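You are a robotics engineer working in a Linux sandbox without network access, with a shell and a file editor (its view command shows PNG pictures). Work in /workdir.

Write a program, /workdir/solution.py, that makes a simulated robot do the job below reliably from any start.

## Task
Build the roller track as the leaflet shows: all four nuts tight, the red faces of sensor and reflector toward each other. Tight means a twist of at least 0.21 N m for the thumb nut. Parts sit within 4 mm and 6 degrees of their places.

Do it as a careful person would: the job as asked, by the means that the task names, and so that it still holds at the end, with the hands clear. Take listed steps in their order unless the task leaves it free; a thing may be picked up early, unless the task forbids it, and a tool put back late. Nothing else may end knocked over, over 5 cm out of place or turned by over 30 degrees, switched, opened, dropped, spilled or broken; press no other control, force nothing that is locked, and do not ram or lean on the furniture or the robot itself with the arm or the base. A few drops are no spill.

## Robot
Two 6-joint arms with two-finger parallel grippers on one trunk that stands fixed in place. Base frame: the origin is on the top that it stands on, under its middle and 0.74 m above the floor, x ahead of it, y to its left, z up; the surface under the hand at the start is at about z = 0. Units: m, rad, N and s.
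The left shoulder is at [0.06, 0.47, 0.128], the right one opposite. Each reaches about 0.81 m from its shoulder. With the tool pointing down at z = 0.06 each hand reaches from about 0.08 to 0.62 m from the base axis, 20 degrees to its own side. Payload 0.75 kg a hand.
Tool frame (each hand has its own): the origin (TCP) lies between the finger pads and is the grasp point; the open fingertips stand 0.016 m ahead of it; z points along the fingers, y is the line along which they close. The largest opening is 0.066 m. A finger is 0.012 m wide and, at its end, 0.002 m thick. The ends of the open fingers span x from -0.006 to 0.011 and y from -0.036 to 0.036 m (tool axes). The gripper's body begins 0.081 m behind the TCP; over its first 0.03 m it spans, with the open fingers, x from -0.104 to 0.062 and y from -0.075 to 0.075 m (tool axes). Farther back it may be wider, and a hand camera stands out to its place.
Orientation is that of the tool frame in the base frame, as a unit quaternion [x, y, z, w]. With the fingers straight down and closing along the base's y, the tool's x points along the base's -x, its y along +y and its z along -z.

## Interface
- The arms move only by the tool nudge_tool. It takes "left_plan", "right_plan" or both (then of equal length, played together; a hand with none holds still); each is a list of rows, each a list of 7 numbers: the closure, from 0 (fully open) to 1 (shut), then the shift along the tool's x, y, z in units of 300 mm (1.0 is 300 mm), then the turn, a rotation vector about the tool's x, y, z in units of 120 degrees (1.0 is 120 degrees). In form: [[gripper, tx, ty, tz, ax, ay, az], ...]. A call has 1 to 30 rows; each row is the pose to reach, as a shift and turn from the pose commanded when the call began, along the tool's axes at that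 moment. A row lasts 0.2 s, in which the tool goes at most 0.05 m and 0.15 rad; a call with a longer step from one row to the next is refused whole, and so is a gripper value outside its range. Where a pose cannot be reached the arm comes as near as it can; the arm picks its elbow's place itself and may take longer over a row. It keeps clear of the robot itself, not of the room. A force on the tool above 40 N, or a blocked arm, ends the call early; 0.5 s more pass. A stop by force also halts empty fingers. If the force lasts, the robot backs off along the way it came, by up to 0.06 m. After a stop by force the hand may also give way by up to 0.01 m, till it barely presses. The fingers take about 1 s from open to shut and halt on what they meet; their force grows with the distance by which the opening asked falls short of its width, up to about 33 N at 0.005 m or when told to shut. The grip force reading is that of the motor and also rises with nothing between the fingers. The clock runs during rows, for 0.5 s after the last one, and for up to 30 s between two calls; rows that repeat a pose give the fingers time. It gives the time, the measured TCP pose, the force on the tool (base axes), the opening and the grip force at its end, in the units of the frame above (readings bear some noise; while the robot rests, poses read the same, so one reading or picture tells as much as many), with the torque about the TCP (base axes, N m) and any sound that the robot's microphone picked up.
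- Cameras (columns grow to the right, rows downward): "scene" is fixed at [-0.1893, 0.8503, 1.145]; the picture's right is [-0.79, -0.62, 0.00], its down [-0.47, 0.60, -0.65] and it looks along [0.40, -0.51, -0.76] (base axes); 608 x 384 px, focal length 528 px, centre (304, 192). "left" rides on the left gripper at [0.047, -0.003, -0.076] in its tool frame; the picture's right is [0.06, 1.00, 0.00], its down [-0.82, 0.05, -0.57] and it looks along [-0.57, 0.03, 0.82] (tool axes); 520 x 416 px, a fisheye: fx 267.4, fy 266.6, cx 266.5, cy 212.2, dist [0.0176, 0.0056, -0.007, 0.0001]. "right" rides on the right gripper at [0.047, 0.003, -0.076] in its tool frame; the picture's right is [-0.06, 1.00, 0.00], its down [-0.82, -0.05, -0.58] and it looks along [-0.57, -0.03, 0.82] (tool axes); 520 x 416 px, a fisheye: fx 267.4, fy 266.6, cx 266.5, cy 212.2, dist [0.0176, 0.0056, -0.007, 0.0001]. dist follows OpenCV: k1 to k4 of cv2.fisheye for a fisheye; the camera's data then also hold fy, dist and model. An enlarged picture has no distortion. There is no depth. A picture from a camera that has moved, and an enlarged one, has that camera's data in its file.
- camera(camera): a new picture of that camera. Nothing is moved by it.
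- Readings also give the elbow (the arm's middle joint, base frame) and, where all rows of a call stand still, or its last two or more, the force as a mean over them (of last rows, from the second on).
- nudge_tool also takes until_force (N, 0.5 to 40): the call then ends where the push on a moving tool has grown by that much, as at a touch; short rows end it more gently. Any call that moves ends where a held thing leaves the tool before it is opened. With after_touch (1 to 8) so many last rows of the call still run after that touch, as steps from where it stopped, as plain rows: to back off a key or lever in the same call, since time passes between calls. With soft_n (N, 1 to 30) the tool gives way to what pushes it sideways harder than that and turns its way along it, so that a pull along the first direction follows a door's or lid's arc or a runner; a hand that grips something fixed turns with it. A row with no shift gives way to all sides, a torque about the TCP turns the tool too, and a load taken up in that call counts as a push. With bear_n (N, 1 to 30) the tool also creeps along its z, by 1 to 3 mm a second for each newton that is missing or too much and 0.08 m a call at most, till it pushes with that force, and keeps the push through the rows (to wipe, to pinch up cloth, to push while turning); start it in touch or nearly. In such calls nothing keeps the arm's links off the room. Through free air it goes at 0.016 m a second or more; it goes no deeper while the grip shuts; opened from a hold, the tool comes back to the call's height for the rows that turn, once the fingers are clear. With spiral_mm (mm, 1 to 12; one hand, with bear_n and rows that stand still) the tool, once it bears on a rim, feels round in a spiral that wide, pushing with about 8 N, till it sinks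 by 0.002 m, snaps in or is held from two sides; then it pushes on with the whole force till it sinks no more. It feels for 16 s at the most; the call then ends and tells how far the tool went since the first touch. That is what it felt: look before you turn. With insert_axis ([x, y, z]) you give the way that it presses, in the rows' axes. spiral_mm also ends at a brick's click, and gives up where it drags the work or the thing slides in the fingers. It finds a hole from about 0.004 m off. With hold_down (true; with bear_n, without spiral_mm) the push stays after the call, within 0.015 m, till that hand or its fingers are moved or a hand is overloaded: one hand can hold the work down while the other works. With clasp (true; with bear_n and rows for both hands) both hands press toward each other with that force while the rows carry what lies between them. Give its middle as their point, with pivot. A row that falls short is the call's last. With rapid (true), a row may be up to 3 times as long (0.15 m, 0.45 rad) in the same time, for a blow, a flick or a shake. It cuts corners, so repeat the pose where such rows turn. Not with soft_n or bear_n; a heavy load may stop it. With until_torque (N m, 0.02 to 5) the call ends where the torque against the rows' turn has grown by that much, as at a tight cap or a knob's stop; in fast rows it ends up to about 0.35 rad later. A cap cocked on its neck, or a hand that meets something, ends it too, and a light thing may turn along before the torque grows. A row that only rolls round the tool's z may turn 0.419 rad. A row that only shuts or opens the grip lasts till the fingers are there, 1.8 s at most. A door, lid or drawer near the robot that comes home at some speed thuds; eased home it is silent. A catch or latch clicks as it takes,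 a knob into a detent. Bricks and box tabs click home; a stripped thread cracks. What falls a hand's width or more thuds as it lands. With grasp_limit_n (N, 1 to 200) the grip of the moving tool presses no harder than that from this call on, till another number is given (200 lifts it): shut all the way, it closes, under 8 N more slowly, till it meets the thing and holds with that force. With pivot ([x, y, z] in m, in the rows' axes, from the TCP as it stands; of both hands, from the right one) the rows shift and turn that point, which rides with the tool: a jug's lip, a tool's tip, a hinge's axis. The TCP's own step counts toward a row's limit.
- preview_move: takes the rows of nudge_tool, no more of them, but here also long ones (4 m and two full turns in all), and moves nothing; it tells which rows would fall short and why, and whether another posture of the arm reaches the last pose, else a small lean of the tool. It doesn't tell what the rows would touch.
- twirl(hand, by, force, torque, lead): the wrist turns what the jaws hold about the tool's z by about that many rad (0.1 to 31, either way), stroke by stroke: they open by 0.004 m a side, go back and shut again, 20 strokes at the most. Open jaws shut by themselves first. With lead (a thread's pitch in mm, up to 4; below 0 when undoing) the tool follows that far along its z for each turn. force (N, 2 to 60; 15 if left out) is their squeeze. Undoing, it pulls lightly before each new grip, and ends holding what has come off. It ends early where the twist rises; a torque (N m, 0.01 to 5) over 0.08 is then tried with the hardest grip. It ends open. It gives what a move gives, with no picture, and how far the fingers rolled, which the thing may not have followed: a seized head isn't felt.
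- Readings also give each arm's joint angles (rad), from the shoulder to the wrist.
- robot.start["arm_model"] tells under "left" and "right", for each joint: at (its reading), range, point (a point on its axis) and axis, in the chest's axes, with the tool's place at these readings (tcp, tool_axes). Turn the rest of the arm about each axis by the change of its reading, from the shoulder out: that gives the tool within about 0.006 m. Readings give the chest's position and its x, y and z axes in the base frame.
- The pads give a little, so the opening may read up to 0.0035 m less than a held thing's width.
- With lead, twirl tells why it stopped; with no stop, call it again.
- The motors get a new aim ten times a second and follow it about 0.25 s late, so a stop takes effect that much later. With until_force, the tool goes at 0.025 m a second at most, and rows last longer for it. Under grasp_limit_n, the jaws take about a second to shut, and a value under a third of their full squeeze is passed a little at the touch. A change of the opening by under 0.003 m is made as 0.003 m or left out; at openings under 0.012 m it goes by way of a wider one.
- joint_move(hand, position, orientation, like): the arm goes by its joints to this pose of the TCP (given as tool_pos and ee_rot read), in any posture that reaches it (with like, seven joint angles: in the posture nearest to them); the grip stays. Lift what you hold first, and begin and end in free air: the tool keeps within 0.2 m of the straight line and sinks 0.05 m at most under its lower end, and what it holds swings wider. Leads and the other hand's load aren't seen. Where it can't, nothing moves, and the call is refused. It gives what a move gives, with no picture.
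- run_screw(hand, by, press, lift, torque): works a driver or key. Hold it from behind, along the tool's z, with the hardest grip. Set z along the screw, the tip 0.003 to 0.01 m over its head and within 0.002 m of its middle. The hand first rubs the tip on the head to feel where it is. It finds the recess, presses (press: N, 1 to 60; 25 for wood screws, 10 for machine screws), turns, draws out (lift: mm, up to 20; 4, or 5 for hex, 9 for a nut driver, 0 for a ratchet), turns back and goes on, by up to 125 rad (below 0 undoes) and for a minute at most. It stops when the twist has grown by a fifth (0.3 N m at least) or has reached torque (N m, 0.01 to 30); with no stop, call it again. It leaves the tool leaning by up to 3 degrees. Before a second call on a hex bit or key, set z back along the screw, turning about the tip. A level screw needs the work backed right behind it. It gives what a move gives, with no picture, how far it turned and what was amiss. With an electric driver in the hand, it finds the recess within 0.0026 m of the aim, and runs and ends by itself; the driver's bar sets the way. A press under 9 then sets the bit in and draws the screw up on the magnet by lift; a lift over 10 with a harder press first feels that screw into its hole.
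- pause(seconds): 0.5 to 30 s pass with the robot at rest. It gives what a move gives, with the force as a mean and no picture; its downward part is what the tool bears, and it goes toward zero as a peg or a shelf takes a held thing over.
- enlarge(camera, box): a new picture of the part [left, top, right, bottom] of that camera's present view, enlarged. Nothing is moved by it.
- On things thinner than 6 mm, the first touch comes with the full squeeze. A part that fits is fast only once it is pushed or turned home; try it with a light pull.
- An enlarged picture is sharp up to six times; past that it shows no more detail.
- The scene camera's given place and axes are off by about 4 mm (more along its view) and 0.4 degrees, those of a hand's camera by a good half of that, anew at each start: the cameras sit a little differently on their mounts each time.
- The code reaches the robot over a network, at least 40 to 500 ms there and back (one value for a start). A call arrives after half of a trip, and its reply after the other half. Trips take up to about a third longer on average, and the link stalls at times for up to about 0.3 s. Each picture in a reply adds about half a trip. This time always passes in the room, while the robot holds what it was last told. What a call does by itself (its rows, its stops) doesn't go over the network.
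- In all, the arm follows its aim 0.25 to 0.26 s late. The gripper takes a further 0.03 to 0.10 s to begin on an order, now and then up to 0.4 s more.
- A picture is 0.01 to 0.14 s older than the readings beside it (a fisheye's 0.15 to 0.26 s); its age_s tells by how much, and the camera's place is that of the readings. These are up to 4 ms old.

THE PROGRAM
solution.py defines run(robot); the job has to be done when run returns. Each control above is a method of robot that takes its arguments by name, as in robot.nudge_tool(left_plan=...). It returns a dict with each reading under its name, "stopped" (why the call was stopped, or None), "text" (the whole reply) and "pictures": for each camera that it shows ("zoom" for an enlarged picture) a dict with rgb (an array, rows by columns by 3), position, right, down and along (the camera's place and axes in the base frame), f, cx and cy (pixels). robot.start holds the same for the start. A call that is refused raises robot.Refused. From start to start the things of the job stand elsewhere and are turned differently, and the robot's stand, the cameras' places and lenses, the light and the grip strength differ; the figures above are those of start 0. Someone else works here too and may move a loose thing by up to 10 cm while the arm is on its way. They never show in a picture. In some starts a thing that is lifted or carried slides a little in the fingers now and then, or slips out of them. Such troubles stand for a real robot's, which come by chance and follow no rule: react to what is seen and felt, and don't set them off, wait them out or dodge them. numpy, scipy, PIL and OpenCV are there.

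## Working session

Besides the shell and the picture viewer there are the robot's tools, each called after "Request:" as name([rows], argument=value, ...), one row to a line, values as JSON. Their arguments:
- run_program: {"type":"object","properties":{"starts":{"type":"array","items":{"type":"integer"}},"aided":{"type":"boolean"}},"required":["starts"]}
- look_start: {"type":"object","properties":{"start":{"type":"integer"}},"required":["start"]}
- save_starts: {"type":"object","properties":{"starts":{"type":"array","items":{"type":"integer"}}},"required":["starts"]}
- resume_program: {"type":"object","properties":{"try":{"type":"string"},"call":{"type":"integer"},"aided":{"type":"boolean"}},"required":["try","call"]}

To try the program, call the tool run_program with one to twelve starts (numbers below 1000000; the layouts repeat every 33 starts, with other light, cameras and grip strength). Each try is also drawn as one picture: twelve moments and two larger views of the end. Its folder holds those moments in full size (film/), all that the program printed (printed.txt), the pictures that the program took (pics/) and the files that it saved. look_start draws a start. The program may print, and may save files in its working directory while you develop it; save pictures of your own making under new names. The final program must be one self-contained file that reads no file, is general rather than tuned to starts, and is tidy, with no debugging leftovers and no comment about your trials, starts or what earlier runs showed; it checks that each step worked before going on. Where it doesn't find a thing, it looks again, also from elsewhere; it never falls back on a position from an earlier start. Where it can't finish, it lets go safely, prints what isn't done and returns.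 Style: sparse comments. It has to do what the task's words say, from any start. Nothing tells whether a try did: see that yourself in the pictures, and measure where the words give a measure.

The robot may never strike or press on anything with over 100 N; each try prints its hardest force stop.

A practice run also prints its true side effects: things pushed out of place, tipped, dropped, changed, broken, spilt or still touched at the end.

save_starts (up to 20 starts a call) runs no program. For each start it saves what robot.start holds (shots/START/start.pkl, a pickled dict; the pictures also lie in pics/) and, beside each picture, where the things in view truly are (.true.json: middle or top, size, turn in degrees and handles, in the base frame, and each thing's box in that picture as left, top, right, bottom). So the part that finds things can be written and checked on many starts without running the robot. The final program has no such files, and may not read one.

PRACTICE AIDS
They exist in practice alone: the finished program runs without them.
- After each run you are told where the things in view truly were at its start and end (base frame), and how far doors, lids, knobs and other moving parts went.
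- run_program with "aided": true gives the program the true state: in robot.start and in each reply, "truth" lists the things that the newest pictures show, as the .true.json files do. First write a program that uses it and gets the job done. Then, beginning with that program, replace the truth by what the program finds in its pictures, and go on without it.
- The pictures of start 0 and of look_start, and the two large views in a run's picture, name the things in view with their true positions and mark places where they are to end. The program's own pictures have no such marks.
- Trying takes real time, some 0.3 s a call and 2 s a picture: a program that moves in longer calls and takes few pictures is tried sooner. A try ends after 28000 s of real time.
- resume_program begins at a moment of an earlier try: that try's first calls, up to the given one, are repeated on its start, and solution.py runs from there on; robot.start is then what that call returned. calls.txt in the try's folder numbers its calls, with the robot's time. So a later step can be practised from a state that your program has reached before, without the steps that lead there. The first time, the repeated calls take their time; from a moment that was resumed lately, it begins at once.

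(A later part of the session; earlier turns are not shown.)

```bash
cd /workdir; cat src/a_base.py
```

```text
"""Builds the roller track: the arms calibrate themselves on the base plate, find the parts and fit them in order."""
import functools
import itertools

import cv2
import numpy as np
from scipy.optimize import nnls
from scipy.spatial.transform import Rotation

PI = np.pi
UP = np.array([0.0, 0.0, 1.0])


class Failed(Exception):
    """A step that could not be done."""


# ---------------------------------------------------------------- geometry

def pose(p=(0, 0, 0), R=None):
    T = np.eye(4)
    T[:3, 3] = p
    if R is not None:
        T[:3, :3] = R
    return T


def shift(x=0.0, y=0.0, z=0.0):
    return pose((x, y, z))


def rot_x(a):
    c, s = np.cos(a), np.sin(a)
    return np.array([[1, 0, 0, 0], [0, c, -s, 0], [0, s, c, 0], [0, 0, 0, 1.0]])


def rot_y(a):
    c, s = np.cos(a), np.sin(a)
    return np.array([[c, 0, s, 0], [0, 1, 0, 0], [-s, 0, c, 0], [0, 0, 0, 1.0]])


def rot_z(a):
    c, s = np.cos(a), np.sin(a)
    return np.array([[c, -s, 0, 0], [s, c, 0, 0], [0, 0, 1, 0], [0, 0, 0, 1.0]])


def planar(x, y, z, yaw):
    return shift(x, y, z) @ rot_z(yaw)


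def inv(T):
    R = T[:3, :3].T
    return pose(-R @ T[:3, 3], R)


def apply(T, P):
    return np.asarray(P) @ T[:3, :3].T + T[:3, 3]


def exp6(v):
    return pose(v[:3], cv2.Rodrigues(np.array(v[3:6], float))[0])


def log6(T):
    return np.r_[T[:3, 3], Rotation.from_matrix(T[:3, :3]).as_rotvec()]


def blend(A, B, t):
    return A @ exp6(log6(inv(A) @ B) * t)


def yaw_of(T):
    return np.arctan2(T[1, 0], T[0, 0])


def wrap(a, period=2 * PI):
    return (a + period / 2) % period - period / 2


def norm(v):
    return np.linalg.norm(v, axis=-1)


def unit(v):
    return v / (norm(v)[..., None] + 1e-12)


def lattice(low, high, step):
    return np.array(list(itertools.product(*[np.linspace(a, b, int((b - a) / step) + 2) for a, b in zip(low, high)])))


# -------------------------------------------------------------- kinematics

UPPER, CRANK, FORE, HAND, MAX_OPENING = 0.3, 0.05955, 0.3, 0.1998, 0.066
Q_LOW = np.array([-3.0, -1.7, 0.76, -2.0, 0.15, -2.95])
Q_HIGH = np.array([3.0, 1.2, 2.95, 2.0, 2.14, 2.95])


def shoulder(side):
    return np.array([0.06, 0.47 * side, 0.128])


def forward(side, q):
    T = pose(shoulder(side)) @ rot_z(-side * q[0]) @ rot_y(q[1]) @ shift(CRANK, 0, UPPER) @ rot_y(q[2])
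    return T @ shift(z=FORE) @ rot_z(-side * q[3]) @ rot_y(q[4]) @ rot_z(-side * q[5]) @ shift(z=HAND)


def inverse(side, T):
    w = T[:3, 3] - T[:3, 2] * HAND - shoulder(side)
    heading, r = np.arctan2(w[1], w[0]), np.hypot(w[0], w[1])
    upper, crank = np.hypot(UPPER, CRANK), np.arctan2(CRANK, UPPER)
    c = (w @ w - upper ** 2 - FORE ** 2) / (2 * upper * FORE)
    if abs(c) > 1:
        return None
    bend = np.arccos(c)
    q1 = np.arctan2(r, w[2]) - np.arctan2(FORE * np.sin(bend), upper + FORE * c) - crank
    M = (rot_z(heading) @ rot_y(q1 + bend + crank)).T @ pose(R=T[:3, :3])
    return np.array([-side * heading, q1, bend + crank, -side * np.arctan2(M[1, 2], M[0, 2]),
                     np.arccos(np.clip(M[2, 2], -1, 1)), -side * np.arctan2(M[2, 1], -M[2, 0])])


def jacobian(f, x, step=1e-5):
    y = f(x)
    return np.array([(f(x + step * e) - y) / step for e in np.eye(len(x))]).T


def friction(q):
    """Middle and half width of the band in which a joint's command may lie while the joint rests."""
    lever = CRANK * np.cos(q[1]) + UPPER * np.sin(q[1]) + FORE * np.sin(q[1] + q[2]) + 0.06 * np.sin(q[1] + q[2] + q[4])
    return (np.array([0, 0.002 - 0.04 * lever, -0.009, 0, 0, 0]),
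            np.array([0.003, 0.001 + 0.027 * lever, 0.007, 0.0025, 0.004, 0.003]))


class Arm:
    """One arm. Its poses are true poses: the readings corrected by the calibrated joint offsets."""

    def __init__(self, robot, name):
        self.robot, self.name = robot, name
        self.side = 1 if name == "left" else -1
        self.offsets = np.zeros(6)
        self.mount = np.zeros(6)
        self.closure = 0.0
        self.held = None
        self.bench = None
        self.sense = self.aim = None
        self.read(robot.start)
        self.relax()

    def read(self, reply):
        self.read_pose = pose(reply[self.name + "_tool_pos"], Rotation.from_quat(reply[self.name + "_ee_rot"]).as_matrix())
        q = np.delete(reply[self.name + "_joint angles"], 2)
        error = lambda x: log6(inv(self.read_pose) @ forward(self.side, x)) * [1, 1, 1, 0.15, 0.15, 0.15]
        J = jacobian(error, q)
        self.q = q - np.linalg.solve(J.T @ J + 0.03 * np.eye(6), J.T @ error(q))
        self.opening = reply[self.name + "_opening"]
        self.force = np.array(reply[self.name + "_contact_force"])  # DEV
        self.twist = -self.read_pose[:3, 2] @ reply[self.name + "_moment"]

    @property
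    def tool(self):
        return forward(self.side, self.q + self.offsets)

    def solve(self, T, margin=0.0):
        q = inverse(self.side, T)
        if q is None:
            return None
        q = q - self.offsets
        return q if np.all(q > Q_LOW + margin) and np.all(q < Q_HIGH - margin) else None

    def send(self, commands, opening=None, **options):
        """Plays joint commands as rows; steps too long for a row are divided."""
        if opening is not None:
            self.closure = float(np.clip(1 - opening / MAX_OPENING, 0, 1))
        rows, last = [], self.command
        for q in commands:
            q = np.clip(q, Q_LOW - 0.05, Q_HIGH + 0.04)
            step = log6(inv(forward(self.side, last)) @ forward(self.side, q))
            n = int(max(norm(step[:3]) / 0.046, norm(step[3:]) / 0.138)) + 1
            rows += [last + (q - last) * (i + 1) / n for i in range(n)]
            last = q
        for k in range(0, len(rows), 30):
            start = inv(forward(self.side, self.command))
            plan = [[self.closure, *(log6(start @ forward(self.side, q)) / ([0.3] * 3 + [2 * PI / 3] * 3)).tolist()] for q in rows[k:k + 30]]
            try:
                reply = self.robot.nudge_tool(**{self.name + "_plan": plan}, **options)
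            except self.robot.Refused as refusal:
                raise Failed("a move was refused: %s" % refusal)
            self.command = rows[k:k + 30][-1]
            self.read(reply)
            if reply["stopped"]:
                self.relax()
                return reply["stopped"]
        return None

    def follow(self, path, opening=None, free=True, rest=1, **options):
        """Runs through joint targets, leading each joint by its friction. With free, nothing is expected to be touched."""
        middle, band = friction(self.q)
        lead = np.clip((self.command - self.q - middle) / band, -1, 1)
        commands, last, before = [], self.q, self.q
        for q in path:
            turned = np.abs(q - last) > 0.0007
            lead = np.where(turned, np.sign(q - last), lead)
            last = np.where(turned, q, last)
            middle, band = friction(q)
            commands.append(last + middle + lead * band)
        commands += commands[-1:] * rest
        stopped = self.send(commands, opening, **options)
        if free and not stopped:
            middle, band = friction(self.q)
            moved = np.abs(self.q - before) > 0.002
            slack = np.clip((self.command - self.q - middle) / band, -1, 1)
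            self.command = self.q + middle + band * np.where(moved, lead, slack)
        return stopped

    def line(self, T, step=0.03, start=None):
        """Joint targets along the straight way to T, easing in and out."""
        start = self.tool if start is None else start
        way = log6(inv(start) @ T)
        n = int(max(norm(way[:3]) / step, norm(way[3:]) / 0.09) * 1.3) + 1
        path = [inverse(self.side, blend(start, T, ease((i + 1) / n))) for i in range(n)]
        if any(q is None for q in path):
            raise Failed("a pose is out of the %s arm's reach" % self.name)
        return [q - self.offsets for q in path]

    def sweep(self, q0, q1):
        """Joint targets from q0 to q1, evenly in the joints."""
        poses = [forward(self.side, q0 + (q1 - q0) * t) for t in np.linspace(0, 1, 5)]
        steps = np.array([log6(inv(a) @ b) for a, b in zip(poses, poses[1:])])
        n = int(4 * max(norm(steps[:, :3]).max() / 0.04, norm(steps[:, 3:]).max() / 0.125) * 1.25) + 1
        return [q0 + (q1 - q0) * ease((i + 1) / n) for i in range(n)]

    def arc(self, T, grip, a, b):
        """Joint targets that turn a thing held at T clockwise about its upright axis, from the angle a to b."""
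        n = int(abs(b - a) / 0.13 * 1.25) + 1
        return [inverse(self.side, T @ rot_z(-a - (b - a) * ease((i + 1) / n)) @ grip) - self.offsets for i in range(n)]

    def approach(self, T, point, lever):
        """Comes down to T with each joint turning one way only, so that its friction stays the same."""
        goal = self.line(T)[-1]
        rise = self.line(shift(z=0.01) @ T)[-1] - goal
        self.sense = np.where(rise > 0, -1, 1)
        back = -self.sense * np.maximum(np.abs(rise), 0.008)
        stopped = self.follow([goal + k * back for k in (1.8, 1.8, 1.5, 1.2, 1.0)])
        self.aim = self.q
        for k in (0.5, 0.2, 0.0):
            stopped = stopped or self.creep(forward(self.side, goal + k * back + self.offsets), point, lever)
        return stopped

    def creep(self, T, point, lever):
        """Goes on toward T as the approach did. Most of all, it keeps a point of the tool and the yaw in line."""
        goal = self.line(T)[-1]

        def error(q):
            tool = forward(self.side, q + self.offsets)
            turn = log6(tool @ inv(T))[3:]
            return np.r_[apply(tool, point) * [1, 1, 0.35], turn * [0.05, 0.05, lever], 0.02 * q]
        J = jacobian(error, goal)
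        change = self.sense * nnls(J * self.sense, J @ (goal - self.aim))[0]
        n = int(norm(T[:3, 3] - self.tool[:3, 3]) / 0.004) + 2
        stopped = self.send([self.command + change * min(1, (i + 1) / n) for i in range(n + 1)])
        self.aim = 0.4 * (self.aim + change) + 0.6 * self.q
        return stopped

    def grip(self, opening):
        self.send([self.command] * 2, opening)

    def relax(self):
        """Takes the command to lie amid the friction band, as after a control that moved the tool by itself."""
        self.command = self.q + friction(self.q)[0]


def ease(t):
    """Progress that speeds up in the first fifth of the time and slows down in the last."""
    if t < 0.2:
        return t * t / 0.32
    return 1 - (1 - t) ** 2 / 0.32 if t > 0.8 else (t - 0.1) / 0.8
```

```bash
cd /workdir; cat src/f_plan.py
```

```text
# ----------------------------------------------------------------- planning

CRUISE = 0.11
NUT_WIDTH, NUT_OPENING, NUT_RUN, PITCH, STROKE = 0.031, 0.043, 0.007, 0.00125, 2.8
CAMERA, SIGHT = np.array([0.047, 0, -0.076]), np.array([-0.57, 0, 0.82])
PIN_TOP = 0.026
PINS = [(x, y) for x in (0.168, 0.188) for y in (0.088, -0.088)] + [(0.207, 0.035), (0.207, -0.035)]
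# Heights of the fingertips over a part's underside, the best first, and places along the part.
HOLDS = {"rail": ((0.012, 0.021, 0.03), (0, 0.024, 0.048)), "strip": ((0.005,), (0, 0.024, 0.048)),
         "roller": ((0.006,), (0, 0.03, 0.045)), "brake roller": ((0.006,), (0, 0.03, 0.045)), "nut": ((0.005,), (0,)),
         "end stop": ((0.03, 0.042, 0.052), (0, 0.02)), "sensor": ((0.04, 0.052, 0.062), (0,)), "reflector": ((0.04, 0.052, 0.062), (0,))}


def hover(x, y, z, yaw=0.0, tilt=0.0):
    return planar(x, y, z, yaw) @ rot_y(PI - tilt)


def hand_shape():
    """Points on one finger of the shut hand, and points on the hand's body, in the tool frame."""
    finger = []
    for h in (0, 0.006, 0.012, 0.02, 0.028, 0.037, 0.047, 0.058, 0.072):
        x0, x1 = (np.interp(h, (0, 0.02, 0.04, 0.06), x) for x in ((-0.001, -0.011, -0.022, -0.03), (0.009, 0.0125, 0.017, 0.028)))
        for y in (0.082 * h, min(0.0012 + 0.45 * h, 0.027)):
            finger += [(x, y, TIP[2] - h) for x in np.linspace(x0, x1, int((x1 - x0) / (0.006 + 0.1 * h)) + 2)]
    body = [lattice(*box, 0.026) for box in (((-0.036, -0.076, -0.105), (0.03, 0.076, -0.077)), ((0.04, -0.011, -0.105), (0.063, 0.011, -0.072)),
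                                             ((-0.104, -0.03, -0.145), (-0.04, 0.03, -0.095)))]
    return np.array(finger), np.concatenate(body)


FINGER, BODY = hand_shape()


def joints(arm, q):
    """Where shoulder, elbow and wrist are, and the tool's pose."""
    q = q + arm.offsets
    T = forward(arm.side, q)
    elbow = apply(pose(shoulder(arm.side)) @ rot_z(-arm.side * q[0]) @ rot_y(q[1]), [CRANK, 0, UPPER])
    return shoulder(arm.side), elbow, apply(T, [0, 0, -HAND]), T


def beam(a, b, radius):
    x = unit(b - a)
    y = unit(np.cross(x, [0.01, 0.02, 1]))
    return pose(a, np.c_[x, y, np.cross(x, y)]), -np.full(3, radius), np.array([norm(b - a) + radius, radius, radius])


def arm_boxes(arm):
    root, elbow, wrist, T = joints(arm, arm.q)
    hand = T, np.array([-0.104, -0.076, -0.2]), np.array([0.063, 0.076, 0.016])
    return [beam(root, elbow, 0.05), beam(elbow, wrist, 0.045), hand]


class Space:
    """The room that one arm has among the things of the cell."""

    def __init__(self, cell, arm, other=None, without=None):
        self.cell, self.arm = cell, arm
        big = np.full(3, 2.0)
        self.boxes = cell.furniture() + [(shift(z=-2), -big, big), (shift(y=cell.side - 2.03), -big, big), (shift(cell.wall + 2), -big, big)]
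        self.boxes += [post(cell.plate, x, y, 0.004, STUD_TOP) for x, y in STUDS] + [post(cell.plate, x, y, 0.003, PIN_TOP) for x, y in PINS]
        self.boxes += [post(np.eye(4), 0, 0, 0.025, 1.5), post(np.eye(4), 0, 0, 0.05, 0.04)]
        self.boxes += [box for part in cell.parts if part is not without for box in part.boxes()]
        self.boxes += arm_boxes(other) if other else []
        self.bases = [post(np.eye(4), *shoulder(side)[:2], 0.06, 0.18) for side in (1, -1)]

    def gap(self, points, radii, boxes):
        """The least distance of balls from the boxes and from the clutter."""
        middle = points.mean(0)
        near = distances(middle[None], boxes)[:, 0] < norm(points - middle).max() + 0.08
        gaps = distances(points, [box for box, keep in zip(boxes, near) if keep] or boxes[:1]).min(0)
        cells = np.clip(np.round((points[:, :2] - self.cell.grid.low) / self.cell.grid.cell).astype(int), 0, np.array(self.cell.room.shape) - 1)
        room = self.cell.room[cells[:, 0], cells[:, 1]]
        return (np.minimum(gaps, np.maximum(room, points[:, 2] - np.interp(room, (-0.025, -0.012), (0.095, 0.062)))) - radii).min()

    def clearance(self, q, opening, load=None):
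        """How far the arm, with the points of its load, keeps from everything."""
        root, elbow, wrist, T = joints(self.arm, q)
        finger = FINGER + [0, opening / 2, 0]
        groups = [(finger, 0.0), (finger * [1, -1, 1], 0.0), (BODY, 0.004)] + ([] if load is None else [(load, 0.0)])
        points = apply(T, np.concatenate([group for group, _ in groups]))
        radii = np.concatenate([np.full(len(group), radius) for group, radius in groups])
        links = np.r_[np.linspace(root, elbow, 7)[3:], np.linspace(elbow, wrist, 9)[1:], np.linspace(wrist, apply(T, [0, 0, -0.13]), 3)[1:]]
        return min(self.gap(points, radii, self.boxes + self.bases), self.gap(links, 0.05, self.boxes))

    def free(self, q0, q1, opening, load, margin):
        a, b = forward(self.arm.side, q0), forward(self.arm.side, q1)
        n = int(max(norm(a[:3, 3] - b[:3, 3]) / 0.025, np.abs(q1 - q0).max() / 0.1)) + 2
        return all(self.clearance(q0 + (q1 - q0) * t, opening, load) > margin for t in sorted(np.arange(1, n) / n, key=lambda t: abs(t - 0.5)))

    def route(self, q0, q1, opening, load=None):
        """Joint targets that lead from q0 to q1 through free air, or None."""
        margin = min(0.012, self.clearance(q0, opening, load) - 0.002, self.clearance(q1, opening, load) - 0.002)
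        if self.free(q0, q1, opening, load, margin):
            return [q1]
        rng = np.random.default_rng(0)
        vias = []
        for i in range(240):
            t, width = rng.uniform(0.15, 0.85), 0.1 + i / 240
            q = q0 + (q1 - q0) * t + rng.normal(size=6) * width * [0.4, 0.4, 0.4, 0.2, 0.4, 1.5] + np.array([0, -0.3, 0, 0, 0, 0]) * width
            if np.all(q > Q_LOW + 0.05) and np.all(q < Q_HIGH - 0.05) and self.clearance(q, opening, load) > 0.02:
                vias.append(q)
        first, second = [], []
        for q in sorted(vias, key=lambda q: norm(q - q0) + norm(q - q1))[:80]:
            legs = self.free(q0, q, opening, load, margin), self.free(q, q1, opening, load, margin)
            if all(legs):
                return [q, q1]
            first, second = first + [q] * legs[0], second + [q] * legs[1]
        for a, b in itertools.product(first[:8], second[:8]):
            if self.free(a, b, opening, load, margin):
                return [a, b, q1]
        return None

    def stroke(self, T, grip):
        """How far the hand can turn a nut that stands at T clockwise, with room to open its fingers."""
        last = None
        for turn in np.arange(0, STROKE + 0.1, 0.2):
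            q = self.arm.solve(T @ rot_z(-turn) @ grip, 0.06)
            if q is None or (last is not None and np.abs(q - last).max() > 0.5) or self.clearance(q, NUT_OPENING) < 0.007:
                return turn - 0.2
            last = q
        return STROKE

    def strokes(self, T):
        """The best way to run down the nut that stands at T: merit, its pose at the start of a stroke, grip, stroke, way there."""
        best = None
        for tilt in np.radians([0, 7, -7, 14, -14, 22, -22, 30, -30, 40]):
            grip = shift(z=0.006) @ rot_y(PI - tilt) @ shift(*-TIP)
            for yaw in np.arange(0, 2 * PI, 0.2):
                if best is None or best[0] < STROKE - 4 * abs(tilt):
                    stroke = self.stroke(T @ rot_z(yaw), grip)
                    better = stroke > 0.5 and (best is None or stroke - 4 * abs(tilt) > best[0])
                    way = better and self.access(T @ rot_z(yaw) @ grip, 0.02, 0.045, NUT_OPENING)
                    if way:
                        best = stroke - 4 * abs(tilt), T @ rot_z(yaw), grip, stroke, Reach(T @ rot_z(yaw) @ grip, 0.026, way[0], NUT_OPENING, 0)
        return best

    def access(self, T, rise, lift, opening, load=None):
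        """The way from T straight up by rise and on up by lift in all: its top pose and its cost, or None."""
        arm = self.arm
        ends = [arm.solve(shift(z=z) @ T, 0.04) for z in (0, rise)]
        if any(q is None for q in ends):
            return None
        least = 1.0
        for z in np.linspace(0, rise, int(rise / 0.02) + 2):
            q = arm.solve(shift(z=z) @ T)
            least = min(least, -1 if q is None else self.clearance(q, opening))
            if least < 0.0015:
                return None
        inward = unit((shoulder(arm.side) - T[:3, 3]) * [1, 1, 0])
        for pull in (0, 0.015, 0.03, 0.06, -0.03):
            top = pose(inward * pull + UP * max(lift, rise)) @ T
            way = [arm.solve(blend(shift(z=rise) @ T, top, t), 0.03) for t in (1, 0.66, 0.33)]
            if all(q is not None and self.clearance(q, opening, load if pull else None) > 0.002 for q in way):
                if self.clearance(way[0], MAX_OPENING, load) > 0.004:
                    stretch = ramp(min(q[2] for q in ends), 1.3, 0.8)
                    limit = ramp(min(np.minimum(q - Q_LOW, Q_HIGH - q)[3:].min() for q in ends), 0.3, 0.0)
                    return top, 1.5 * stretch ** 2 + limit + 2 * ramp(least, 0.004, 0.0015) + 10 * abs(pull)
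        return None


class Grip:
    """A way to hold a part: the tool's pose in the part's frame. It may tilt along the pads and lean a little across them."""

    def __init__(self, part, height, along, turn, tilt, lean):
        across = part.kind != "nut" and abs(np.sin(turn)) > 0.5
        self.width = NUT_WIDTH if part.kind == "nut" else part.size[0 if across else 1]
        self.height = height
        self.T = planar(along, 0, height, turn) @ rot_x(lean) @ rot_y(PI - tilt) @ shift(*-TIP)
        self.load = apply(inv(self.T), part.points)
        self.cost = (tilt / 0.45) ** 2 + 0.7 * HOLDS[part.kind][0].index(height) + across + 25 * abs(lean)
        if part.round:
            caps = unit(apply(inv(self.T), [(-ROLLER_BODY, 0, 0.028), (ROLLER_BODY, 0, 0.028)]) - CAMERA)
            self.cost += (along / 0.05) ** 2 + 1.5 * ((caps @ SIGHT)[caps[:, 0].argmax()] < np.cos(0.72))
        else:
            self.cost += (along / 0.024) ** 2

    def holds(self, opening):
        return -0.0055 < opening - self.width < 0.0035


@functools.cache
def grips(kind):
    heights, places = HOLDS[kind]
    count = {"nut": 6, "sensor": 4, "reflector": 4}.get(kind, 2)
    choices = (heights, sorted({*places, *np.negative(places)}), np.arange(count) * 2 * PI / count,
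               np.radians([0, 8, -8, 16, -16, 25, -25, 35, -35, 45, 54, 62]), (0.0,) if "roller" in kind or kind == "nut" else (0.0, 0.07, -0.07))
    part = Part(kind, np.eye(4))
    found = [Grip(part, *choice) for choice in itertools.product(*choices)]
    return sorted((grip for grip in found if grip.cost < 8.5), key=lambda grip: grip.cost)


class Reach:
    """How an arm gets at a part in a given pose: tool pose, straight rise, pose to travel from, finger opening, cost."""

    def __init__(self, T, rise, top, opening, cost):
        self.T, self.rise, self.top, self.opening, self.cost = T, rise, top, opening, cost


def reach(space, part, T, grip, rise=None, leans=(0.0,)):
    """The best way to come at the part lying at T with that grip. The hand may lean aside by one of the leans."""
    rise = part.size[2] - grip.height + 0.012 if rise is None else rise
    pivot = ROLLER_RADIUS if part.round else grip.height
    best = None
    for lean in leans:
        axis = grip.T[:3, 1]
        tool = T @ shift(z=pivot) @ exp6(np.r_[0, 0, 0, lean * np.cross(axis, UP)]) @ shift(z=-pivot) @ grip.T
        for margin in (0.006, 0.004):
            extra = (lean / 0.12) ** 2 * (0.3 if part.round else 1) + 300 * (0.006 - margin)
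            if best is None or extra < best.cost:
                opening = grip.width + 2 * margin + 2 * max(0, abs(lean) - 0.08) * (part.size[2] - grip.height) * (not part.round)
                way = space.access(tool, rise, CRUISE - apply(T, part.points)[:, 2].min(), opening, grip.load)
                if way and (best is None or way[1] + extra < best.cost):
                    best = Reach(tool, rise, way[0], opening, way[1] + extra)
    return best


class Seat:
    """The place of a part on the plate. Below the level mouth it is caught by studs, pins or slots."""

    def __init__(self, kind, T, mouth, name):
        self.kind, self.T, self.mouth, self.name = kind, T, mouth, name
        self.part = None
        self.turned = 0.0
        self.done = False

    def poses(self):
        """The poses of the part that fill the seat equally well."""
        count = {"sensor": 1, "reflector": 1, "nut": 12}.get(self.kind, 2)
        return [self.T @ rot_z(2 * PI * i / count) for i in range(count)]


RAIL_TOP = PLATE_TOP + SIZES["rail"][2]
STRIP_TOP = RAIL_TOP + SIZES["strip"][2]
AXLE = 0.042


def seats():
    """The leaflet's steps in their order, in the plate's frame."""
    sides = (("far", 0.088), ("near", -0.088))
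    found = [Seat("rail", shift(0, y, PLATE_TOP), STUD_TOP, name + " rail") for name, y in sides]
    found += [Seat("brake roller" if i == 3 else "roller", planar(x, 0, AXLE - ROLLER_RADIUS, PI / 2), RAIL_TOP, "roller %d" % (i + 1))
              for i, x in enumerate(SLOTS)]
    found += [Seat("strip", shift(0, y, RAIL_TOP), STUD_TOP, name + " strip") for name, y in sides]
    found += [Seat("nut", shift(x, y, STRIP_TOP), STUD_TOP, "nut %d" % (i + 1)) for i, (x, y) in enumerate(STUDS)]
    return found + [Seat("end stop", planar(0.207, 0, PLATE_TOP, PI / 2), PIN_TOP, "end stop"),
                    Seat("sensor", planar(0.178, 0.088, PLATE_TOP, PI), PIN_TOP, "sensor"),
                    Seat("reflector", shift(0.178, -0.088, PLATE_TOP), PIN_TOP, "reflector")]


class Move:
    """One carry: the arm takes the part with the grip and sets it down at T, which is its seat or a spot on the bench."""

    def __init__(self, arm, part, grip, take, T, put, cost, seat=None):
        self.arm, self.part, self.grip, self.take, self.T, self.put, self.cost, self.seat = arm, part, grip, take, T, put, cost, seat
        self.origin = part.T


LEANS = (0.0, 0.1, -0.1, 0.2, -0.2)


class Planner:
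    def __init__(self, cell, arms):
        self.cell, self.arms = cell, arms

    def takes(self, part, T, pairs):
        """Yields (arm, grip, reach) for those of the (arm, grip) pairs with which the part can be taken at T."""
        spaces = {arm: Space(self.cell, arm, without=part) for arm in self.arms}
        for arm, grip in pairs:
            way = reach(spaces[arm], part, T, grip, leans=LEANS + (0.35, -0.35) * part.round)
            if way:
                yield arm, grip, way

    def seating(self, arm, part, grip, seat):
        """The best pose in the seat for that grip, and the way to it."""
        space = Space(self.cell, arm, without=part)
        options = []
        for early in (0,) if part.kind == "nut" else (0, 0.005, 0.012, 0.02, 0.03):
            for T in seat.poses() if not options and (early == 0 or early < 0.55 * (seat.mouth - seat.T[2, 3])) else []:
                T = shift(z=early) @ self.cell.plate @ T
                way = reach(space, part, T, grip, seat.mouth + 0.007 - T[2, 3], LEANS if part.round else (0.0,))
                stroke = space.stroke(shift(z=NUT_RUN) @ T, grip.T) if way and part.kind == "nut" else STROKE
                if way and stroke > 0.7:
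                    way.cost += (1 + 50 * early) * (early > 0) + 2 * ramp(stroke, 2.4, 0.6)
                    options.append((T, way))
        return min(options, key=lambda option: option[1].cost, default=None)

    def pairs(self, part, T):
        return [(arm, grip) for grip in grips(part.kind) for arm in self.arms if norm(T[:3, 3] - shoulder(arm.side)) < 0.82]

    def direct(self, part, seat):
        best = None
        for arm, grip, take in self.takes(part, part.T, self.pairs(part, part.T)):
            if best and grip.cost > best.cost:
                break
            option = self.seating(arm, part, grip, seat)
            if option and (best is None or grip.cost + take.cost + option[1].cost < best.cost):
                best = Move(arm, part, grip, take, *option, grip.cost + take.cost + option[1].cost, seat)
        return best

    def spots(self, part, near):
        """Free places on the bench for a part, nearest to the point near first."""
        cell = self.cell
        boxes = Space(cell, self.arms[0], without=part).boxes
        boxes = [box for box in boxes if apply(box[0], box[2])[2] > 0.001]
        taken = cell.footprint(boxes, 0.0) | (cell.room < 0)
        room = cv2.distanceTransform(np.uint8(~taken), cv2.DIST_L2, 5) * cell.grid.cell
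        outline = lattice(part.low * [1, 1, 0], part.high * [1, 1, 0], 0.02)[:, :2]
        places = cell.grid.xy[3::7, 3::7].reshape(-1, 2)
        found = []
        for yaw in np.arange(0, PI if part.kind != "nut" else 0.1, PI / 6):
            cells = np.round((places[:, None] + outline @ rot_z(yaw)[:2, :2].T - cell.grid.low) / cell.grid.cell).astype(int)
            cells = np.clip(cells, 0, np.array(room.shape) - 1)
            gap = room[cells[..., 0], cells[..., 1]].min(1)
            cost = norm(places - near) * 10 + 2 * ramp(gap, 0.045, 0.015)
            found += [(c, planar(*p, 0, yaw)) for c, p in zip(cost[gap > 0.015], places[gap > 0.015])]
        return [T for _, T in sorted(found, key=lambda f: f[0])]

    def aside(self, part, seat):
        """A carry to a spot on the bench from which the part can be brought into its seat."""
        goal = self.cell.plate @ seat.T
        takes = {arm: list(itertools.islice(self.takes(part, part.T, [p for p in self.pairs(part, part.T) if p[0] is arm]), 8)) for arm in self.arms}
        ends = {}
        for arm in self.arms:
            options = ((grip, self.seating(arm, part, grip, seat)) for a, grip in self.pairs(part, goal) if a is arm)
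            ends[arm] = [(grip, option[1].cost) for grip, option in itertools.islice((o for o in options if o[1]), 12)]
        best = None
        for first, second in itertools.product(self.arms, repeat=2):
            if not takes[first] or not ends[second]:
                continue
            floor = min(grip.cost + way.cost for _, grip, way in takes[first]) + min(grip.cost + cost for grip, cost in ends[second])
            near = np.array([0.17, 0.0]) if first is not second else (shoulder(first.side)[:2] + part.T[:2, 3] + goal[:2, 3]) / 3
            spaces = [Space(self.cell, arm, without=part) for arm in (first, second)]
            for spot in self.spots(part, near)[:60]:
                if best and best.cost < floor + 0.6:
                    break
                for T in (spot, spot @ rot_z(PI)) if part.kind in ("sensor", "reflector") else (spot,):
                    onward = next((grip.cost + cost + way.cost for grip, cost in sorted(ends[second], key=lambda e: e[0].cost + e[1])[:6]
                                   for way in [reach(spaces[1], part, T, grip)] if way), None)
                    for _, grip, take in takes[first] if onward is not None else []:
                        cost = grip.cost + take.cost + onward
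                        put = reach(spaces[0], part, T, grip) if best is None or cost < best.cost else None
                        if put and (best is None or cost + put.cost < best.cost):
                            best = Move(first, part, grip, take, T, put, cost + put.cost)
        return best

    def next_move(self, parts, seat, detour=2.5):
        """The best carry that brings one of the parts into the seat or toward it."""
        moves = [move for part in parts for move in [self.direct(part, seat)] if move]
        if min((move.cost for move in moves), default=99) > detour:
            for part in parts:
                move = self.aside(part, seat)
                if move:
                    move.cost += detour
                    moves.append(move)
        return min(moves, key=lambda move: move.cost, default=None)
```

```bash
cd /workdir; cat src/d_parts.py src/e_find.py; cat devmain.py spy.py mk.sh build.sh cfg.py
```

```text
# ---------------------------------------------------------------- the parts
# A part's frame lies in the middle of its underside, x along its length; a red face looks along +y.

SIZES = {"rail": (0.28, 0.018, 0.04), "strip": (0.28, 0.018, 0.016), "roller": (0.188, 0.028, 0.028),
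         "brake roller": (0.188, 0.028, 0.028), "nut": (0.032, 0.032, 0.018), "end stop": (0.1, 0.02, 0.062),
         "sensor": (0.034, 0.022, 0.075), "reflector": (0.034, 0.022, 0.075)}
SLOTS = np.arange(-2, 3) * 0.048
ROLLER_RADIUS, ROLLER_BODY, ROLLER_CAP = 0.014, 0.0765, 0.003
TIP = np.array([0.004, 0.0, 0.016])


class Part:
    def __init__(self, kind, T):
        self.kind, self.T = kind, T
        self.size = np.array(SIZES[kind])
        self.low, self.high = self.size * [-0.5, -0.5, 0], self.size * [0.5, 0.5, 1]
        self.round = "roller" in kind
        self.fitted = self.refound = False
        self.faced = kind not in ("sensor", "reflector")
        self.belief = 1.0
        self.points = np.concatenate([lattice(low, high, 0.014) for _, low, high in self.boxes()])

    @property
    def middle(self):
        return apply(self.T, self.size * [0, 0, 0.5])

    def boxes(self, T=None):
        T = self.T if T is None else T
        if self.round:
            return [(T, np.array([-ROLLER_BODY, -0.014, 0]), np.array([ROLLER_BODY, 0.014, 0.024])),
                    (T, np.array([-0.094, -0.004, 0.01]), np.array([0.094, 0.004, 0.018]))]
        return [(T, self.low, self.high)]

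    def overlaps(self, other):
        return distances(apply(self.T, self.points), other.boxes()).min() < -0.004 or norm(self.middle - other.middle) < 0.015

    def edges(self, eye):
        edges = Edges()
        if self.round:
            roller_edges(edges, eye, "orange" if self.kind == "brake roller" else "dark")
        elif self.kind == "nut":
            nut_edges(edges, eye)
        elif self.kind == "rail":
            rail_edges(edges, eye)
        elif self.kind == "strip":
            edges.box(eye, self.low, self.high, "yellow")
            for x in (-0.125, 0.125):
                edges.hole(np.array([x, 0, self.size[2]]), 0.005)
        else:
            paint = {"end stop": "red", "sensor": "blue", "reflector": "any"}[self.kind]
            edges.box(eye, self.low + [0.0003, 0.0003, 0], self.high - 0.0003, paint, step=0.003, rounding=0.0018)
            corners = np.array([(-1, -1, 1), (1, -1, 1), (1, 1, 1), (-1, 1, 1)]) * (self.high - 0.0008)
            for a, b in zip(corners, np.roll(corners, -1, 0)):
                outward = np.cross(unit(b - a), UP)
                if unit(eye - a) @ outward > 0.1:
                    edges.line(a, b, outward - UP, "light", step=0.004)
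        return edges


def roller_edges(edges, eye, paint):
    centre, x = np.array([0, 0, ROLLER_RADIUS]), np.array([1.0, 0, 0])
    body = ROLLER_BODY - ROLLER_CAP
    edges.rod(eye, centre - body * x, centre + body * x, ROLLER_RADIUS, "any" if paint == "dark" and norm(eye) < 0.2 else paint,
              step=0.012 if paint == "dark" and norm(eye) > 0.2 else 0.005)
    facing = np.arctan2(eye[2] - centre[2], eye[1]) + np.linspace(-0.6, 0.6, 9)
    outward = np.c_[0 * facing, np.cos(facing), np.sin(facing)]
    for s in (1, -1):
        edges.add(centre + ROLLER_RADIUS * outward + s * body * x, np.cross(x, outward), s * x, "light" if paint == "dark" else paint)
        hidden_length = max(0.0, 0.011 * (ROLLER_BODY - s * eye[0]) / norm(eye[1:] - centre[1:]))
        if hidden_length < 0.011:
            shine = centre + 0.003 * outward[4]
            edges.rod(eye, shine + s * (ROLLER_BODY + hidden_length + 0.002) * x, shine + s * 0.0925 * x, 0.0016, "light", step=0.0025)
            edges.add(centre + s * 0.0937 * x + 0.0034 * outward[3:6], np.cross(x, outward[3:6]), s * x, "light")


def nut_edges(edges, eye):
    a = np.arange(48) * PI / 24
    outline = (0.0146 + 0.0014 * np.cos(6 * a))[:, None] * np.c_[np.cos(a), np.sin(a), 0 * a]
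    along = unit(np.roll(outline, -1, 0) - np.roll(outline, 1, 0))
    outward = np.cross(along, UP)
    sight = unit(eye - outline)
    near, radial = (sight * outward).sum(1) > 0, (sight * unit(outline)).sum(1) > 0
    outline[:, 2] = np.where(near, 0.0005, 0.0168)
    clear = near == radial
    edges.add(outline[clear], along[clear], outward[clear], "dark")
    edges.hole(np.array([0, 0, 0.018]), 0.004, 12)


def rail_edges(edges, eye):
    cuts = np.r_[-0.1398, np.add.outer(SLOTS, [-0.0067, 0.0067]).ravel(), 0.1398].reshape(-1, 2)
    for a, b in cuts:
        step = 0.002 if norm(eye - [(a + b) / 2, 0, 0.04]) < 0.09 else 0.004
        edges.polygon([(a, -0.0088), (b, -0.0088), (b, 0.0088), (a, 0.0088)], 0.04, "any", step=step)
    for x in SLOTS[norm(np.c_[SLOTS, 0 * SLOTS, 0 * SLOTS + 0.04] - eye) < 0.16]:
        slope = (eye[0] - x) / (eye[2] - 0.04)
        for s in (1, -1):
            if s * slope < 0.5:
                edges.line((x + 0.0045 * s, -0.008, 0.038), (x + 0.0045 * s, 0.008, 0.038), (s, 0, 0), "any", step=0.003)
            if abs(slope) < 0.45 and abs(eye[1]) < 0.03:
                ends = np.clip(np.array([-0.004, 0.004]) - 0.012 * slope, -0.004, 0.004) + x
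                edges.line((ends[0], 0.0088 * s, 0.026), (ends[1], 0.0088 * s, 0.026), (0, s, 0), "any", step=0.0012)
    if abs(eye[1]) > 0.015:
        s = np.sign(eye[1])
        edges.line((-0.14, 0.009 * s, 0), (0.14, 0.009 * s, 0), (0, s, -1), "any", step=0.008)
    for x in (-0.125, 0.125):
        edges.hole(np.array([x, 0, 0.04]), 0.005)


# ------------------------------------------------------------ finding parts

# The patches by which a part is spotted from above: colour class, level, half length and half width.
LOOKS = {"strip": [("yellow", 0.016, 0.14, 0.009)], "rail": [("white", 0.04, 0.14, 0.009)],
         "brake roller": [("orange", 0.02, 0.073, 0.014)], "end stop": [("red", 0.062, 0.05, 0.01)],
         "sensor": [("blue", 0.075, 0.017, 0.011)], "reflector": [("white", 0.075, 0.017, 0.011), ("grey", 0.035, 0.017, 0.011)],
         "nut": [("black", 0.014, 0.013, 0.013)],
         "roller": [("steel", 0.037, 0.073, 0.007), ("steel", 0.027, 0.073, 0.007), ("grey", 0.02, 0.075, 0.012)]}
COUNTS = {"strip": 2, "rail": 2, "brake roller": 1, "end stop": 1, "sensor": 1, "reflector": 1, "nut": 4, "roller": 4}


def patch(length, width, gap=0.003, rim=0.006):
    a, b = length + gap, width + gap
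    return [(-length, length, -0.8 * width, 0.8 * width, 1.0), (-length, length, b, b + rim, -0.3), (-length, length, -b - rim, -b, -0.3),
            (a, a + rim, -width, width, -0.25), (-a - rim, -a, -width, width, -0.25)]


def best_views(views, part, count):
    """The views that show a part best: near, whole and from above."""
    points = apply(part.T, part.points)

    def merit(view):
        ray = view.T[:3, 3] - part.middle
        return view.sees(view.project(points)).mean() ** 2 * ramp(ray[2] / norm(ray), 0.2, 0.8) / (norm(ray) + 0.1)
    merits = [merit(view) for view in views]
    return [views[i] for i in np.argsort(merits)[::-1][:count] if merits[i] > 0.25 * max(merits) > 0]


def resting(part, distance, angle):
    """The covariance of a part that lies on something, its place known to about distance and angle."""
    if part.round:
        return spread(distance, distance, 0.0015, 1e-4, 0.02, angle)
    return spread(distance, distance, 0.0005, 0.002, 0.002, angle)


def face_red(part, views):
    """Turns the frame of a sensor or reflector so that its red face looks along +y. False if the views don't tell."""
    x, z = np.meshgrid(np.linspace(-0.01, 0.01, 4), np.linspace(0.02, 0.068, 9))
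    evidence = 0.0
    for s in (1, -1):
        face = apply(part.T, np.c_[x.ravel(), np.full(x.size, 0.011 * s), z.ravel()])
        for view in views:
            uv = view.project(face)
            facing = unit(view.T[:3, 3] - part.middle) @ part.T[:3, 1] * s
            weight = ramp(facing, 0.15, 0.5) * view.sees(uv).mean() ** 2 * ramp(norm(view.T[:3, 3] - part.middle), 0.7, 0.3)
            evidence += s * weight * (ramp(colour("red", view.colours(uv)).mean(), 0.0, 0.12) - 0.25)
    if evidence < 0:
        part.T = part.T @ rot_z(PI)
    return abs(evidence) > 0.15


def distinct(found, others, belief):
    """Those of the parts found that are believed in and overlap no better one, best first."""
    chosen = []
    for part in sorted(found, key=lambda p: -p.belief):
        if part.belief > belief and not any(part.overlaps(other) for other in chosen + others):
            chosen.append(part)
    return chosen


# ----------------------------------------------------------------- the cell

LEAFLET_WIDTH, LEAFLET_DEPTH, LEAFLET_LEAN = 0.42, 0.2, np.radians(20)
CRADLE, NOTCH = np.array([0.115, 0.095]), 0.0205


def distances(points, boxes):
    """The signed distance of each point from each box (pose, low corner, high corner)."""
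    T, low, high = (np.array([box[i] for box in boxes]) for i in range(3))
    local = (points[None] - T[:, None, :3, 3]) @ T[:, :3, :3]
    d = np.maximum(low[:, None] - local, local - high[:, None])
    return norm(np.maximum(d, 0)) + np.minimum(d.max(-1), 0)


def post(T, x, y, radius, top):
    return T @ shift(x, y), np.array([-radius, -radius, 0]), np.array([radius, radius, top])


class Cell:
    """What stands on and around the bench."""

    def __init__(self, plate):
        self.plate = plate
        self.grid = Grid((0.0, plate[1, 3] - 0.8), (0.85, plate[1, 3] + 0.8), 0.003)
        self.floor = np.zeros(self.grid.xy.shape[:2], np.float32)
        self.parts = []
        self.leaflet = self.cradle = None
        self.room = np.ones(self.floor.shape, np.float32)
        self.side, self.wall = plate[1, 3] - 0.62, plate[0, 3] + 0.35

    def find_furniture(self, views):
        grid, (x, y) = self.grid, self.grid.xy.transpose(2, 0, 1)
        self.floor = ramp(grid.share(views, 0.0, "bench")[0], 0.08, 0.35).astype(np.float32)
        flat = np.maximum(self.floor, self.footprint(self.furniture(), 0.004))
        half = LEAFLET_WIDTH / 2
        foot = [(0.003, 0.03, -half, half, -1.0), (0.03, 0.1, -half, half, -0.5), (-0.015, -0.003, -half, half, 0.6),
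                (0.0, 0.06, half + 0.003, half + 0.03, 0.2), (0.0, 0.06, -half - 0.03, -half - 0.003, 0.2)]
        yaws = np.radians(np.arange(-12, 12.1, 1.5))
        behind = (np.abs(x - self.plate[0, 3] - 0.2) < 0.1) & (np.abs(y - self.plate[1, 3]) < 0.35)
        for _, *place in grid.peaks([grid.match(flat, foot, a) * behind for a in yaws], yaws, 1, 0.4, (1, 1)):
            self.leaflet = planar(place[0], place[1], 0, place[2])
        a, b = CRADLE
        frame = [(-a, a, -b, b, -1.0), (-a, a, b, b + 0.015, 0.3), (-a, a, -b - 0.015, -b, 0.3), (a, a + 0.015, -b, b, 0.2), (-a - 0.015, -a, -b, b, 0.2)]
        black = grid.share(views, 0.006, "black")[0]
        yaws = -PI / 2 + np.radians(np.arange(-24, 24.1, 2))
        scores = [grid.match(self.floor, frame, t) * ramp(grid.match(black, frame[:1], t), -0.05, -0.25) for t in yaws]
        for _, *place in grid.peaks(scores, yaws, 1, 0.5, (1, 1)):
            self.cradle = planar(place[0], place[1], 0, place[2])
        self.side = y[0][(self.floor > 0.6).sum(0) > 25].min()
        self.wall = x[:, 0][(self.floor > 0.6).sum(1) > 25].max()

    def footprint(self, boxes, margin):
        """The cells within margin of the boxes, seen from above."""
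        mask = np.zeros(self.floor.shape, np.uint8)
        for T, low, high in boxes:
            corners = apply(T, list(itertools.product(*zip(low - margin, high + margin))))
            cv2.fillConvexPoly(mask, cv2.convexHull(np.round((corners[:, :2] - self.grid.low) / self.grid.cell).astype(np.int32)[:, ::-1].copy()), 1)
        return mask > 0

    def leaflet_boxes(self):
        if self.leaflet is None:
            return []
        half = LEAFLET_WIDTH / 2 + 0.005
        return [(self.leaflet @ rot_y(LEAFLET_LEAN), np.array([-0.003, -half, 0]), np.array([LEAFLET_DEPTH, half, 0.3])),
                (self.leaflet, np.array([-0.003, -half, 0]), np.array([LEAFLET_DEPTH, half, 0.004]))]

    def cradle_boxes(self, rib=0.027):
        if self.cradle is None:
            return []
        a, b = CRADLE
        ribs = [(self.cradle @ shift(y=s * (b - 0.006)), np.array([-a, -0.006, 0]), np.array([a, 0.006, rib])) for s in (1, -1)]
        return [(self.cradle, np.array([-a, -b, 0]), np.array([a, b, 0.006]))] + ribs

    def furniture(self):
        return [(self.plate, PLATE_LOW, PLATE_HIGH)] + self.leaflet_boxes() + self.cradle_boxes()

    def find_clutter(self):
        """Large things that are no part of the job, such as bins, and all that lies off the bench."""
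        known = self.footprint(self.furniture() + [box for part in self.parts for box in part.boxes()], 0.014)
        self.floor = np.maximum(self.floor, known & ~self.footprint(self.leaflet_boxes(), 0.014))
        unknown = cv2.morphologyEx(np.uint8((self.floor < 0.5) & ~known), cv2.MORPH_CLOSE, np.ones((4, 4), np.uint8))
        clutter = cv2.morphologyEx(unknown, cv2.MORPH_OPEN, np.ones((21, 21), np.uint8))
        outside, inside = (cv2.distanceTransform(mask, cv2.DIST_L2, 5) for mask in (1 - clutter, clutter))
        self.room = (outside - inside) * self.grid.cell

    def lay(self, part, T):
        """The pose in which a part lies at the place and yaw of T; a roller may lie across an edge."""
        T = planar(T[0, 3], T[1, 3], 0, yaw_of(T))
        s = np.linspace(-0.093, 0.093, 32)
        points = apply(T, np.c_[s * part.round, 0 * s, 0 * s + 0.001])
        supports = [(self.plate, PLATE_LOW, PLATE_HIGH)] + self.cradle_boxes(NOTCH)
        ground = ((distances(points, supports) < 0) * np.array([[high[2]] for _, _, high in supports])).max(0)
        if not part.round:
            return T @ shift(z=ground[0])
        need = ground + np.where(np.abs(s) < ROLLER_BODY, ROLLER_RADIUS, 0.0035)
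        slopes = np.linspace(-0.25, 0.25, 101)
        heights = (need - np.outer(slopes, s)).max(1)
        best = np.argmin(heights + 1e-4 * np.abs(slopes))
        return T @ shift(z=heights[best]) @ rot_y(-np.arctan(slopes[best])) @ shift(z=-ROLLER_RADIUS)

    def detect(self, kind, views, count, mask, others, belief):
        """Up to count parts of a kind within the mask: patches of the right colour whose edges fit the part's shape."""
        found, boxes = [], [box for part in others for box in part.boxes()]
        for paint, level, length, width in LOOKS[kind]:
            if len(distinct(found, others, 0.55)) >= count:
                break
            yaws = [0.0] if kind == "nut" else np.arange(0, PI, min(0.2, 0.007 / length))
            share = self.grid.share(views, level, paint)[0]
            scores = [self.grid.match(share, patch(length, width), yaw) * mask for yaw in yaws]
            for score, x, y, yaw in self.grid.peaks(scores, yaws, count + 7, 0.15, (1.2 * length, 0.018)):
                part = Part(kind, planar(x, y, 0, yaw))
                sure = distinct(found, others, 0.55)
                starts = [part.T]
                if part.round:
                    starts += [part.T @ shift(d) for d in (-0.014, -0.007, 0.007, 0.014)]
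                elif length < 0.02:
                    starts += [part.T @ rot_z(a) for a in (-0.35, 0.35)]
                starts = [self.lay(part, T) for T in starts]
                part.T = starts[0]
                near = best_views(views, part, 4)
                if near and len(sure) < count and not any(part.overlaps(other) for other in sure):
                    prior = resting(part, 0.004, min(0.2, 0.004 / length))
                    fit = max((Fit(near, part.edges, T, prior, (7, 4, 2.5), boxes) for T in starts), key=lambda f: f.score)
                    part.T, part.belief = fit.T, score ** 0.3 * fit.score ** 0.7
                    found.append(part)
        return distinct(found, others, belief)[:count]

    def open_ground(self, others):
        """Where a loose part may lie, from 0 to 1."""
        taken = self.footprint([box for part in others for box in part.boxes()], 0.003)
        flat = np.maximum(self.floor, self.footprint(self.furniture(), 0.0) | taken)
        return ~(taken | self.footprint(self.leaflet_boxes(), 0.0)) * ramp(cv2.blur(flat, (33, 33)), 0.1, 0.55)

    def missing(self, kind):
        return COUNTS[kind] - sum(part.kind == kind for part in self.parts)

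    def find_parts(self, views, belief=0.36):
        """Adds those of the missing parts that the views show, and gives them."""
        known = len(self.parts)
        for kind in filter(self.missing, COUNTS):
            self.parts += self.detect(kind, views, self.missing(kind), self.open_ground(self.parts), self.parts, belief)
        for part in self.parts[known:]:
            part.faced = part.faced or face_red(part, views)
        return self.parts[known:]


def in_fingers(part, held, view, last):
    """Fits a part that the tool took at the pose held. Gives the fit and whether the part has slid since."""
    tips = held @ shift(*TIP)
    A = np.zeros((6, 6))
    A[:3, :3] = A[3:, 3:] = tips[:3, :3]
    A[:3, 3:] = np.cross(np.eye(3), tips[:3, 3]) @ tips[:3, :3]
    A[3] *= not part.round
    guess = view.tool @ inv(held)
    firm, loose = (A @ spread(*s) @ A.T + spread(*[1e-5] * 6)
                   for s in ((0.0009, 0.0006, 0.0009, 0.012, 0.03, 0.012), (0.01, 0.0007, 0.015, 0.02, 0.2, 0.06)))
    rng = np.random.default_rng(0)

    def search(covariance, best, count, reaches):
        for _ in range(count):
            start = best.T @ exp6(rng.multivariate_normal(np.zeros(6), covariance[1]))
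            best = max(best, Fit([view], part.edges, guess, covariance[0], reaches, start=start), key=lambda fit: fit.merit)
        return best
    steady = max((Fit([view], part.edges, guess, firm, reaches, start=T) for T in (guess, view.tool @ inv(last))
                  for reaches in ((10, 6, 4, 2.5), (4, 2.5))), key=lambda fit: fit.merit)
    steady = search((firm, firm * 0.5), steady, 6, (4, 2.5))
    slid = Fit([view], part.edges, guess, loose, (14, 9, 6, 4, 2.5), start=view.tool @ inv(last))
    if max(steady.score, slid.score) < 0.6:
        slid = search((loose, loose * 0.5), slid, 40, (14, 9, 6, 4, 2.5))
    slid = search((loose, firm), slid, 6, (4, 2.5))
    return (slid, True) if slid.merit > steady.merit + 0.08 * steady.seen + 2 else (steady, False)


def run(robot):
    import traceback
    job=start_job(robot,RESUME)
    try:
        if not RESUME:
            job.survey(); note('parts',len(job.cell.parts))
        else:
            for s in job.seats:
                s.__dict__.setdefault('turned',0.); s.__dict__.setdefault('done',s.part is not None)
            for p in job.cell.parts: p.__dict__.setdefault('refound',False)
            job.__dict__.setdefault('searches',0); job.__dict__.setdefault('current',None); job.__dict__.setdefault('lost',None)
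        job.build()
    except Exception as e:
        note(traceback.format_exc()[-700:]); print('EXC',repr(e))
    try:
        for arm in job.arms: job.park(arm)
    except Exception as e: print('PARK',repr(e))
    print([s.name for s in job.seats if not s.done],[l for l in LOG if 'FAILED' in l])
    finish()
import pickle as _pickle, time as _time, os as _os, sys as _sys
np.set_printoptions(suppress=True,linewidth=200,precision=1)
class Spy:
    def __init__(s,robot,n=0):
        s.robot=robot; s.start=robot.start; s.Refused=robot.Refused; s.log=[]; s.n=n; s.pics=0; s.t=0
    def __getattr__(s,name):
        if name.startswith('_'): raise AttributeError(name)
        f=getattr(s.robot,name)
        def call(**kw):
            s.n+=1
            r=f(**kw); s.t=r.get('time_s',s.t)
            s.log.append((s.n,name,kw,{k:v for k,v in r.items() if k!='pictures'}))
            if r.get('stopped'): note('!',name,str(r['stopped'])[:160])
            return r
        return call
T0=_time.time(); SPY=None; LOG=[]; VIEWS=[]
def note(*w):
    LOG.append('%d %s'%(SPY.n if SPY else 0,' '.join(str(x) for x in w)))
_CL=('Job','Arm','Calibration','Cell','Part','Seat','Grid','Grip','Move','Reach')
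def _flat(o,memo):
    if isinstance(o,Spy): return ('@robot',)
    n=type(o).__name__
    if n in _CL or n=='View':
        if id(o) in memo: return ('@ref',id(o))
        memo[id(o)]=1
        return ('@obj',id(o),n,{k:_flat(v,memo) for k,v in o.__dict__.items() if not(n=='View' and k in('rgb','image','free')) and not(n=='Grid' and k=='xy')})
    if isinstance(o,list): return ['@list']+[_flat(x,memo) for x in o]
    if isinstance(o,tuple): return ('@tuple',)+tuple(_flat(x,memo) for x in o)
    if isinstance(o,dict): return ('@dict',)+tuple((_flat(k,memo),_flat(v,memo)) for k,v in o.items())
    return o
def _unflat(o,memo,robot):
    if isinstance(o,list): return [_unflat(x,memo,robot) for x in o[1:]]
    if isinstance(o,tuple):
        if o[0]=='@robot': return robot
        if o[0]=='@ref': return memo[o[1]]
        if o[0]=='@tuple': return tuple(_unflat(x,memo,robot) for x in o[1:])
        if o[0]=='@dict': return {_unflat(k,memo,robot):_unflat(v,memo,robot) for k,v in o[1:]}
        x=object.__new__(globals()[o[2]]); memo[o[1]]=x
        for k,v in o[3].items(): setattr(x,k,_unflat(v,memo,robot))
        if o[2]=='Cell': x.grid=Cell(x.plate0 if hasattr(x,'plate0') else shift(0,x.grid.low[1]+.8)).grid; x.grid.xy=x.grid.xy[:x.floor.shape[0],:x.floor.shape[1]]
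        return x
    return o
def checkpoint(job):
    import gzip
    with gzip.open('cp_%d.pkl'%SPY.n,'wb',1) as f: _pickle.dump(_flat(job,{}),f)
def restore(f,robot):
    import gzip
    return _unflat(_pickle.load(gzip.open(f,'rb')),{},robot)
def start_job(robot,resume=None):
    global SPY
    SPY=Spy(robot,int(resume.split('_')[-1][:-4]) if resume else 0)
    if resume:
        job=restore(resume,SPY)
        if 'left_tool_pos' in robot.start:
            for a in job.arms: a.read(robot.start)
    else: job=Job(SPY)
    look=Job.look
    def logged(self,arm):
        v=look(self,arm); SPY.pics+=1
        VIEWS.append(dict(n=SPY.n,arm=arm.name,q=v.q,opening=v.opening,rgb=v.rgb,focal=v.focal,centre=v.centre,dist=v.dist,on_tool=v.on_tool,offsets=arm.offsets,mount=arm.mount,bench=arm.bench,
            held=arm.held and (arm.held[0].kind,arm.held[1]),parts=self.cell and [(p.kind,p.T,p.fitted) for p in self.cell.parts],plate=self.calibration.plate,truth=SPY.log[-1][3].get('truth')))
        return v
    Job.look=logged
    return job
def finish():
    open('log.txt','w').write('\n'.join(LOG)+'\n'); _pickle.dump(SPY.log,open('calls.pkl','wb')); _pickle.dump(VIEWS,open('views.pkl','wb'))
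    print('calls',SPY.n,'pics',SPY.pics,'t',SPY.t,'real',round(_time.time()-T0),'cpu',round(_time.process_time()))
#!/bin/bash
# mk.sh STEPS [checkpoint]
cd /workdir; if [ -n "$2" ]; then R="'/workdir/runs/$2'"; else R=None; fi
echo "STEPS=$1; RESUME=$R" > cfg.py; ./build.sh "spy.py ${MAIN:-devmain.py} cfg.py"; python -c "import solution"
#!/bin/bash
cd /workdir; cat src/*.py > lib.py; cat src/*.py $1 > solution.py
STEPS=1; RESUME='/workdir/runs/016_start6/cp_55.pkl'
```

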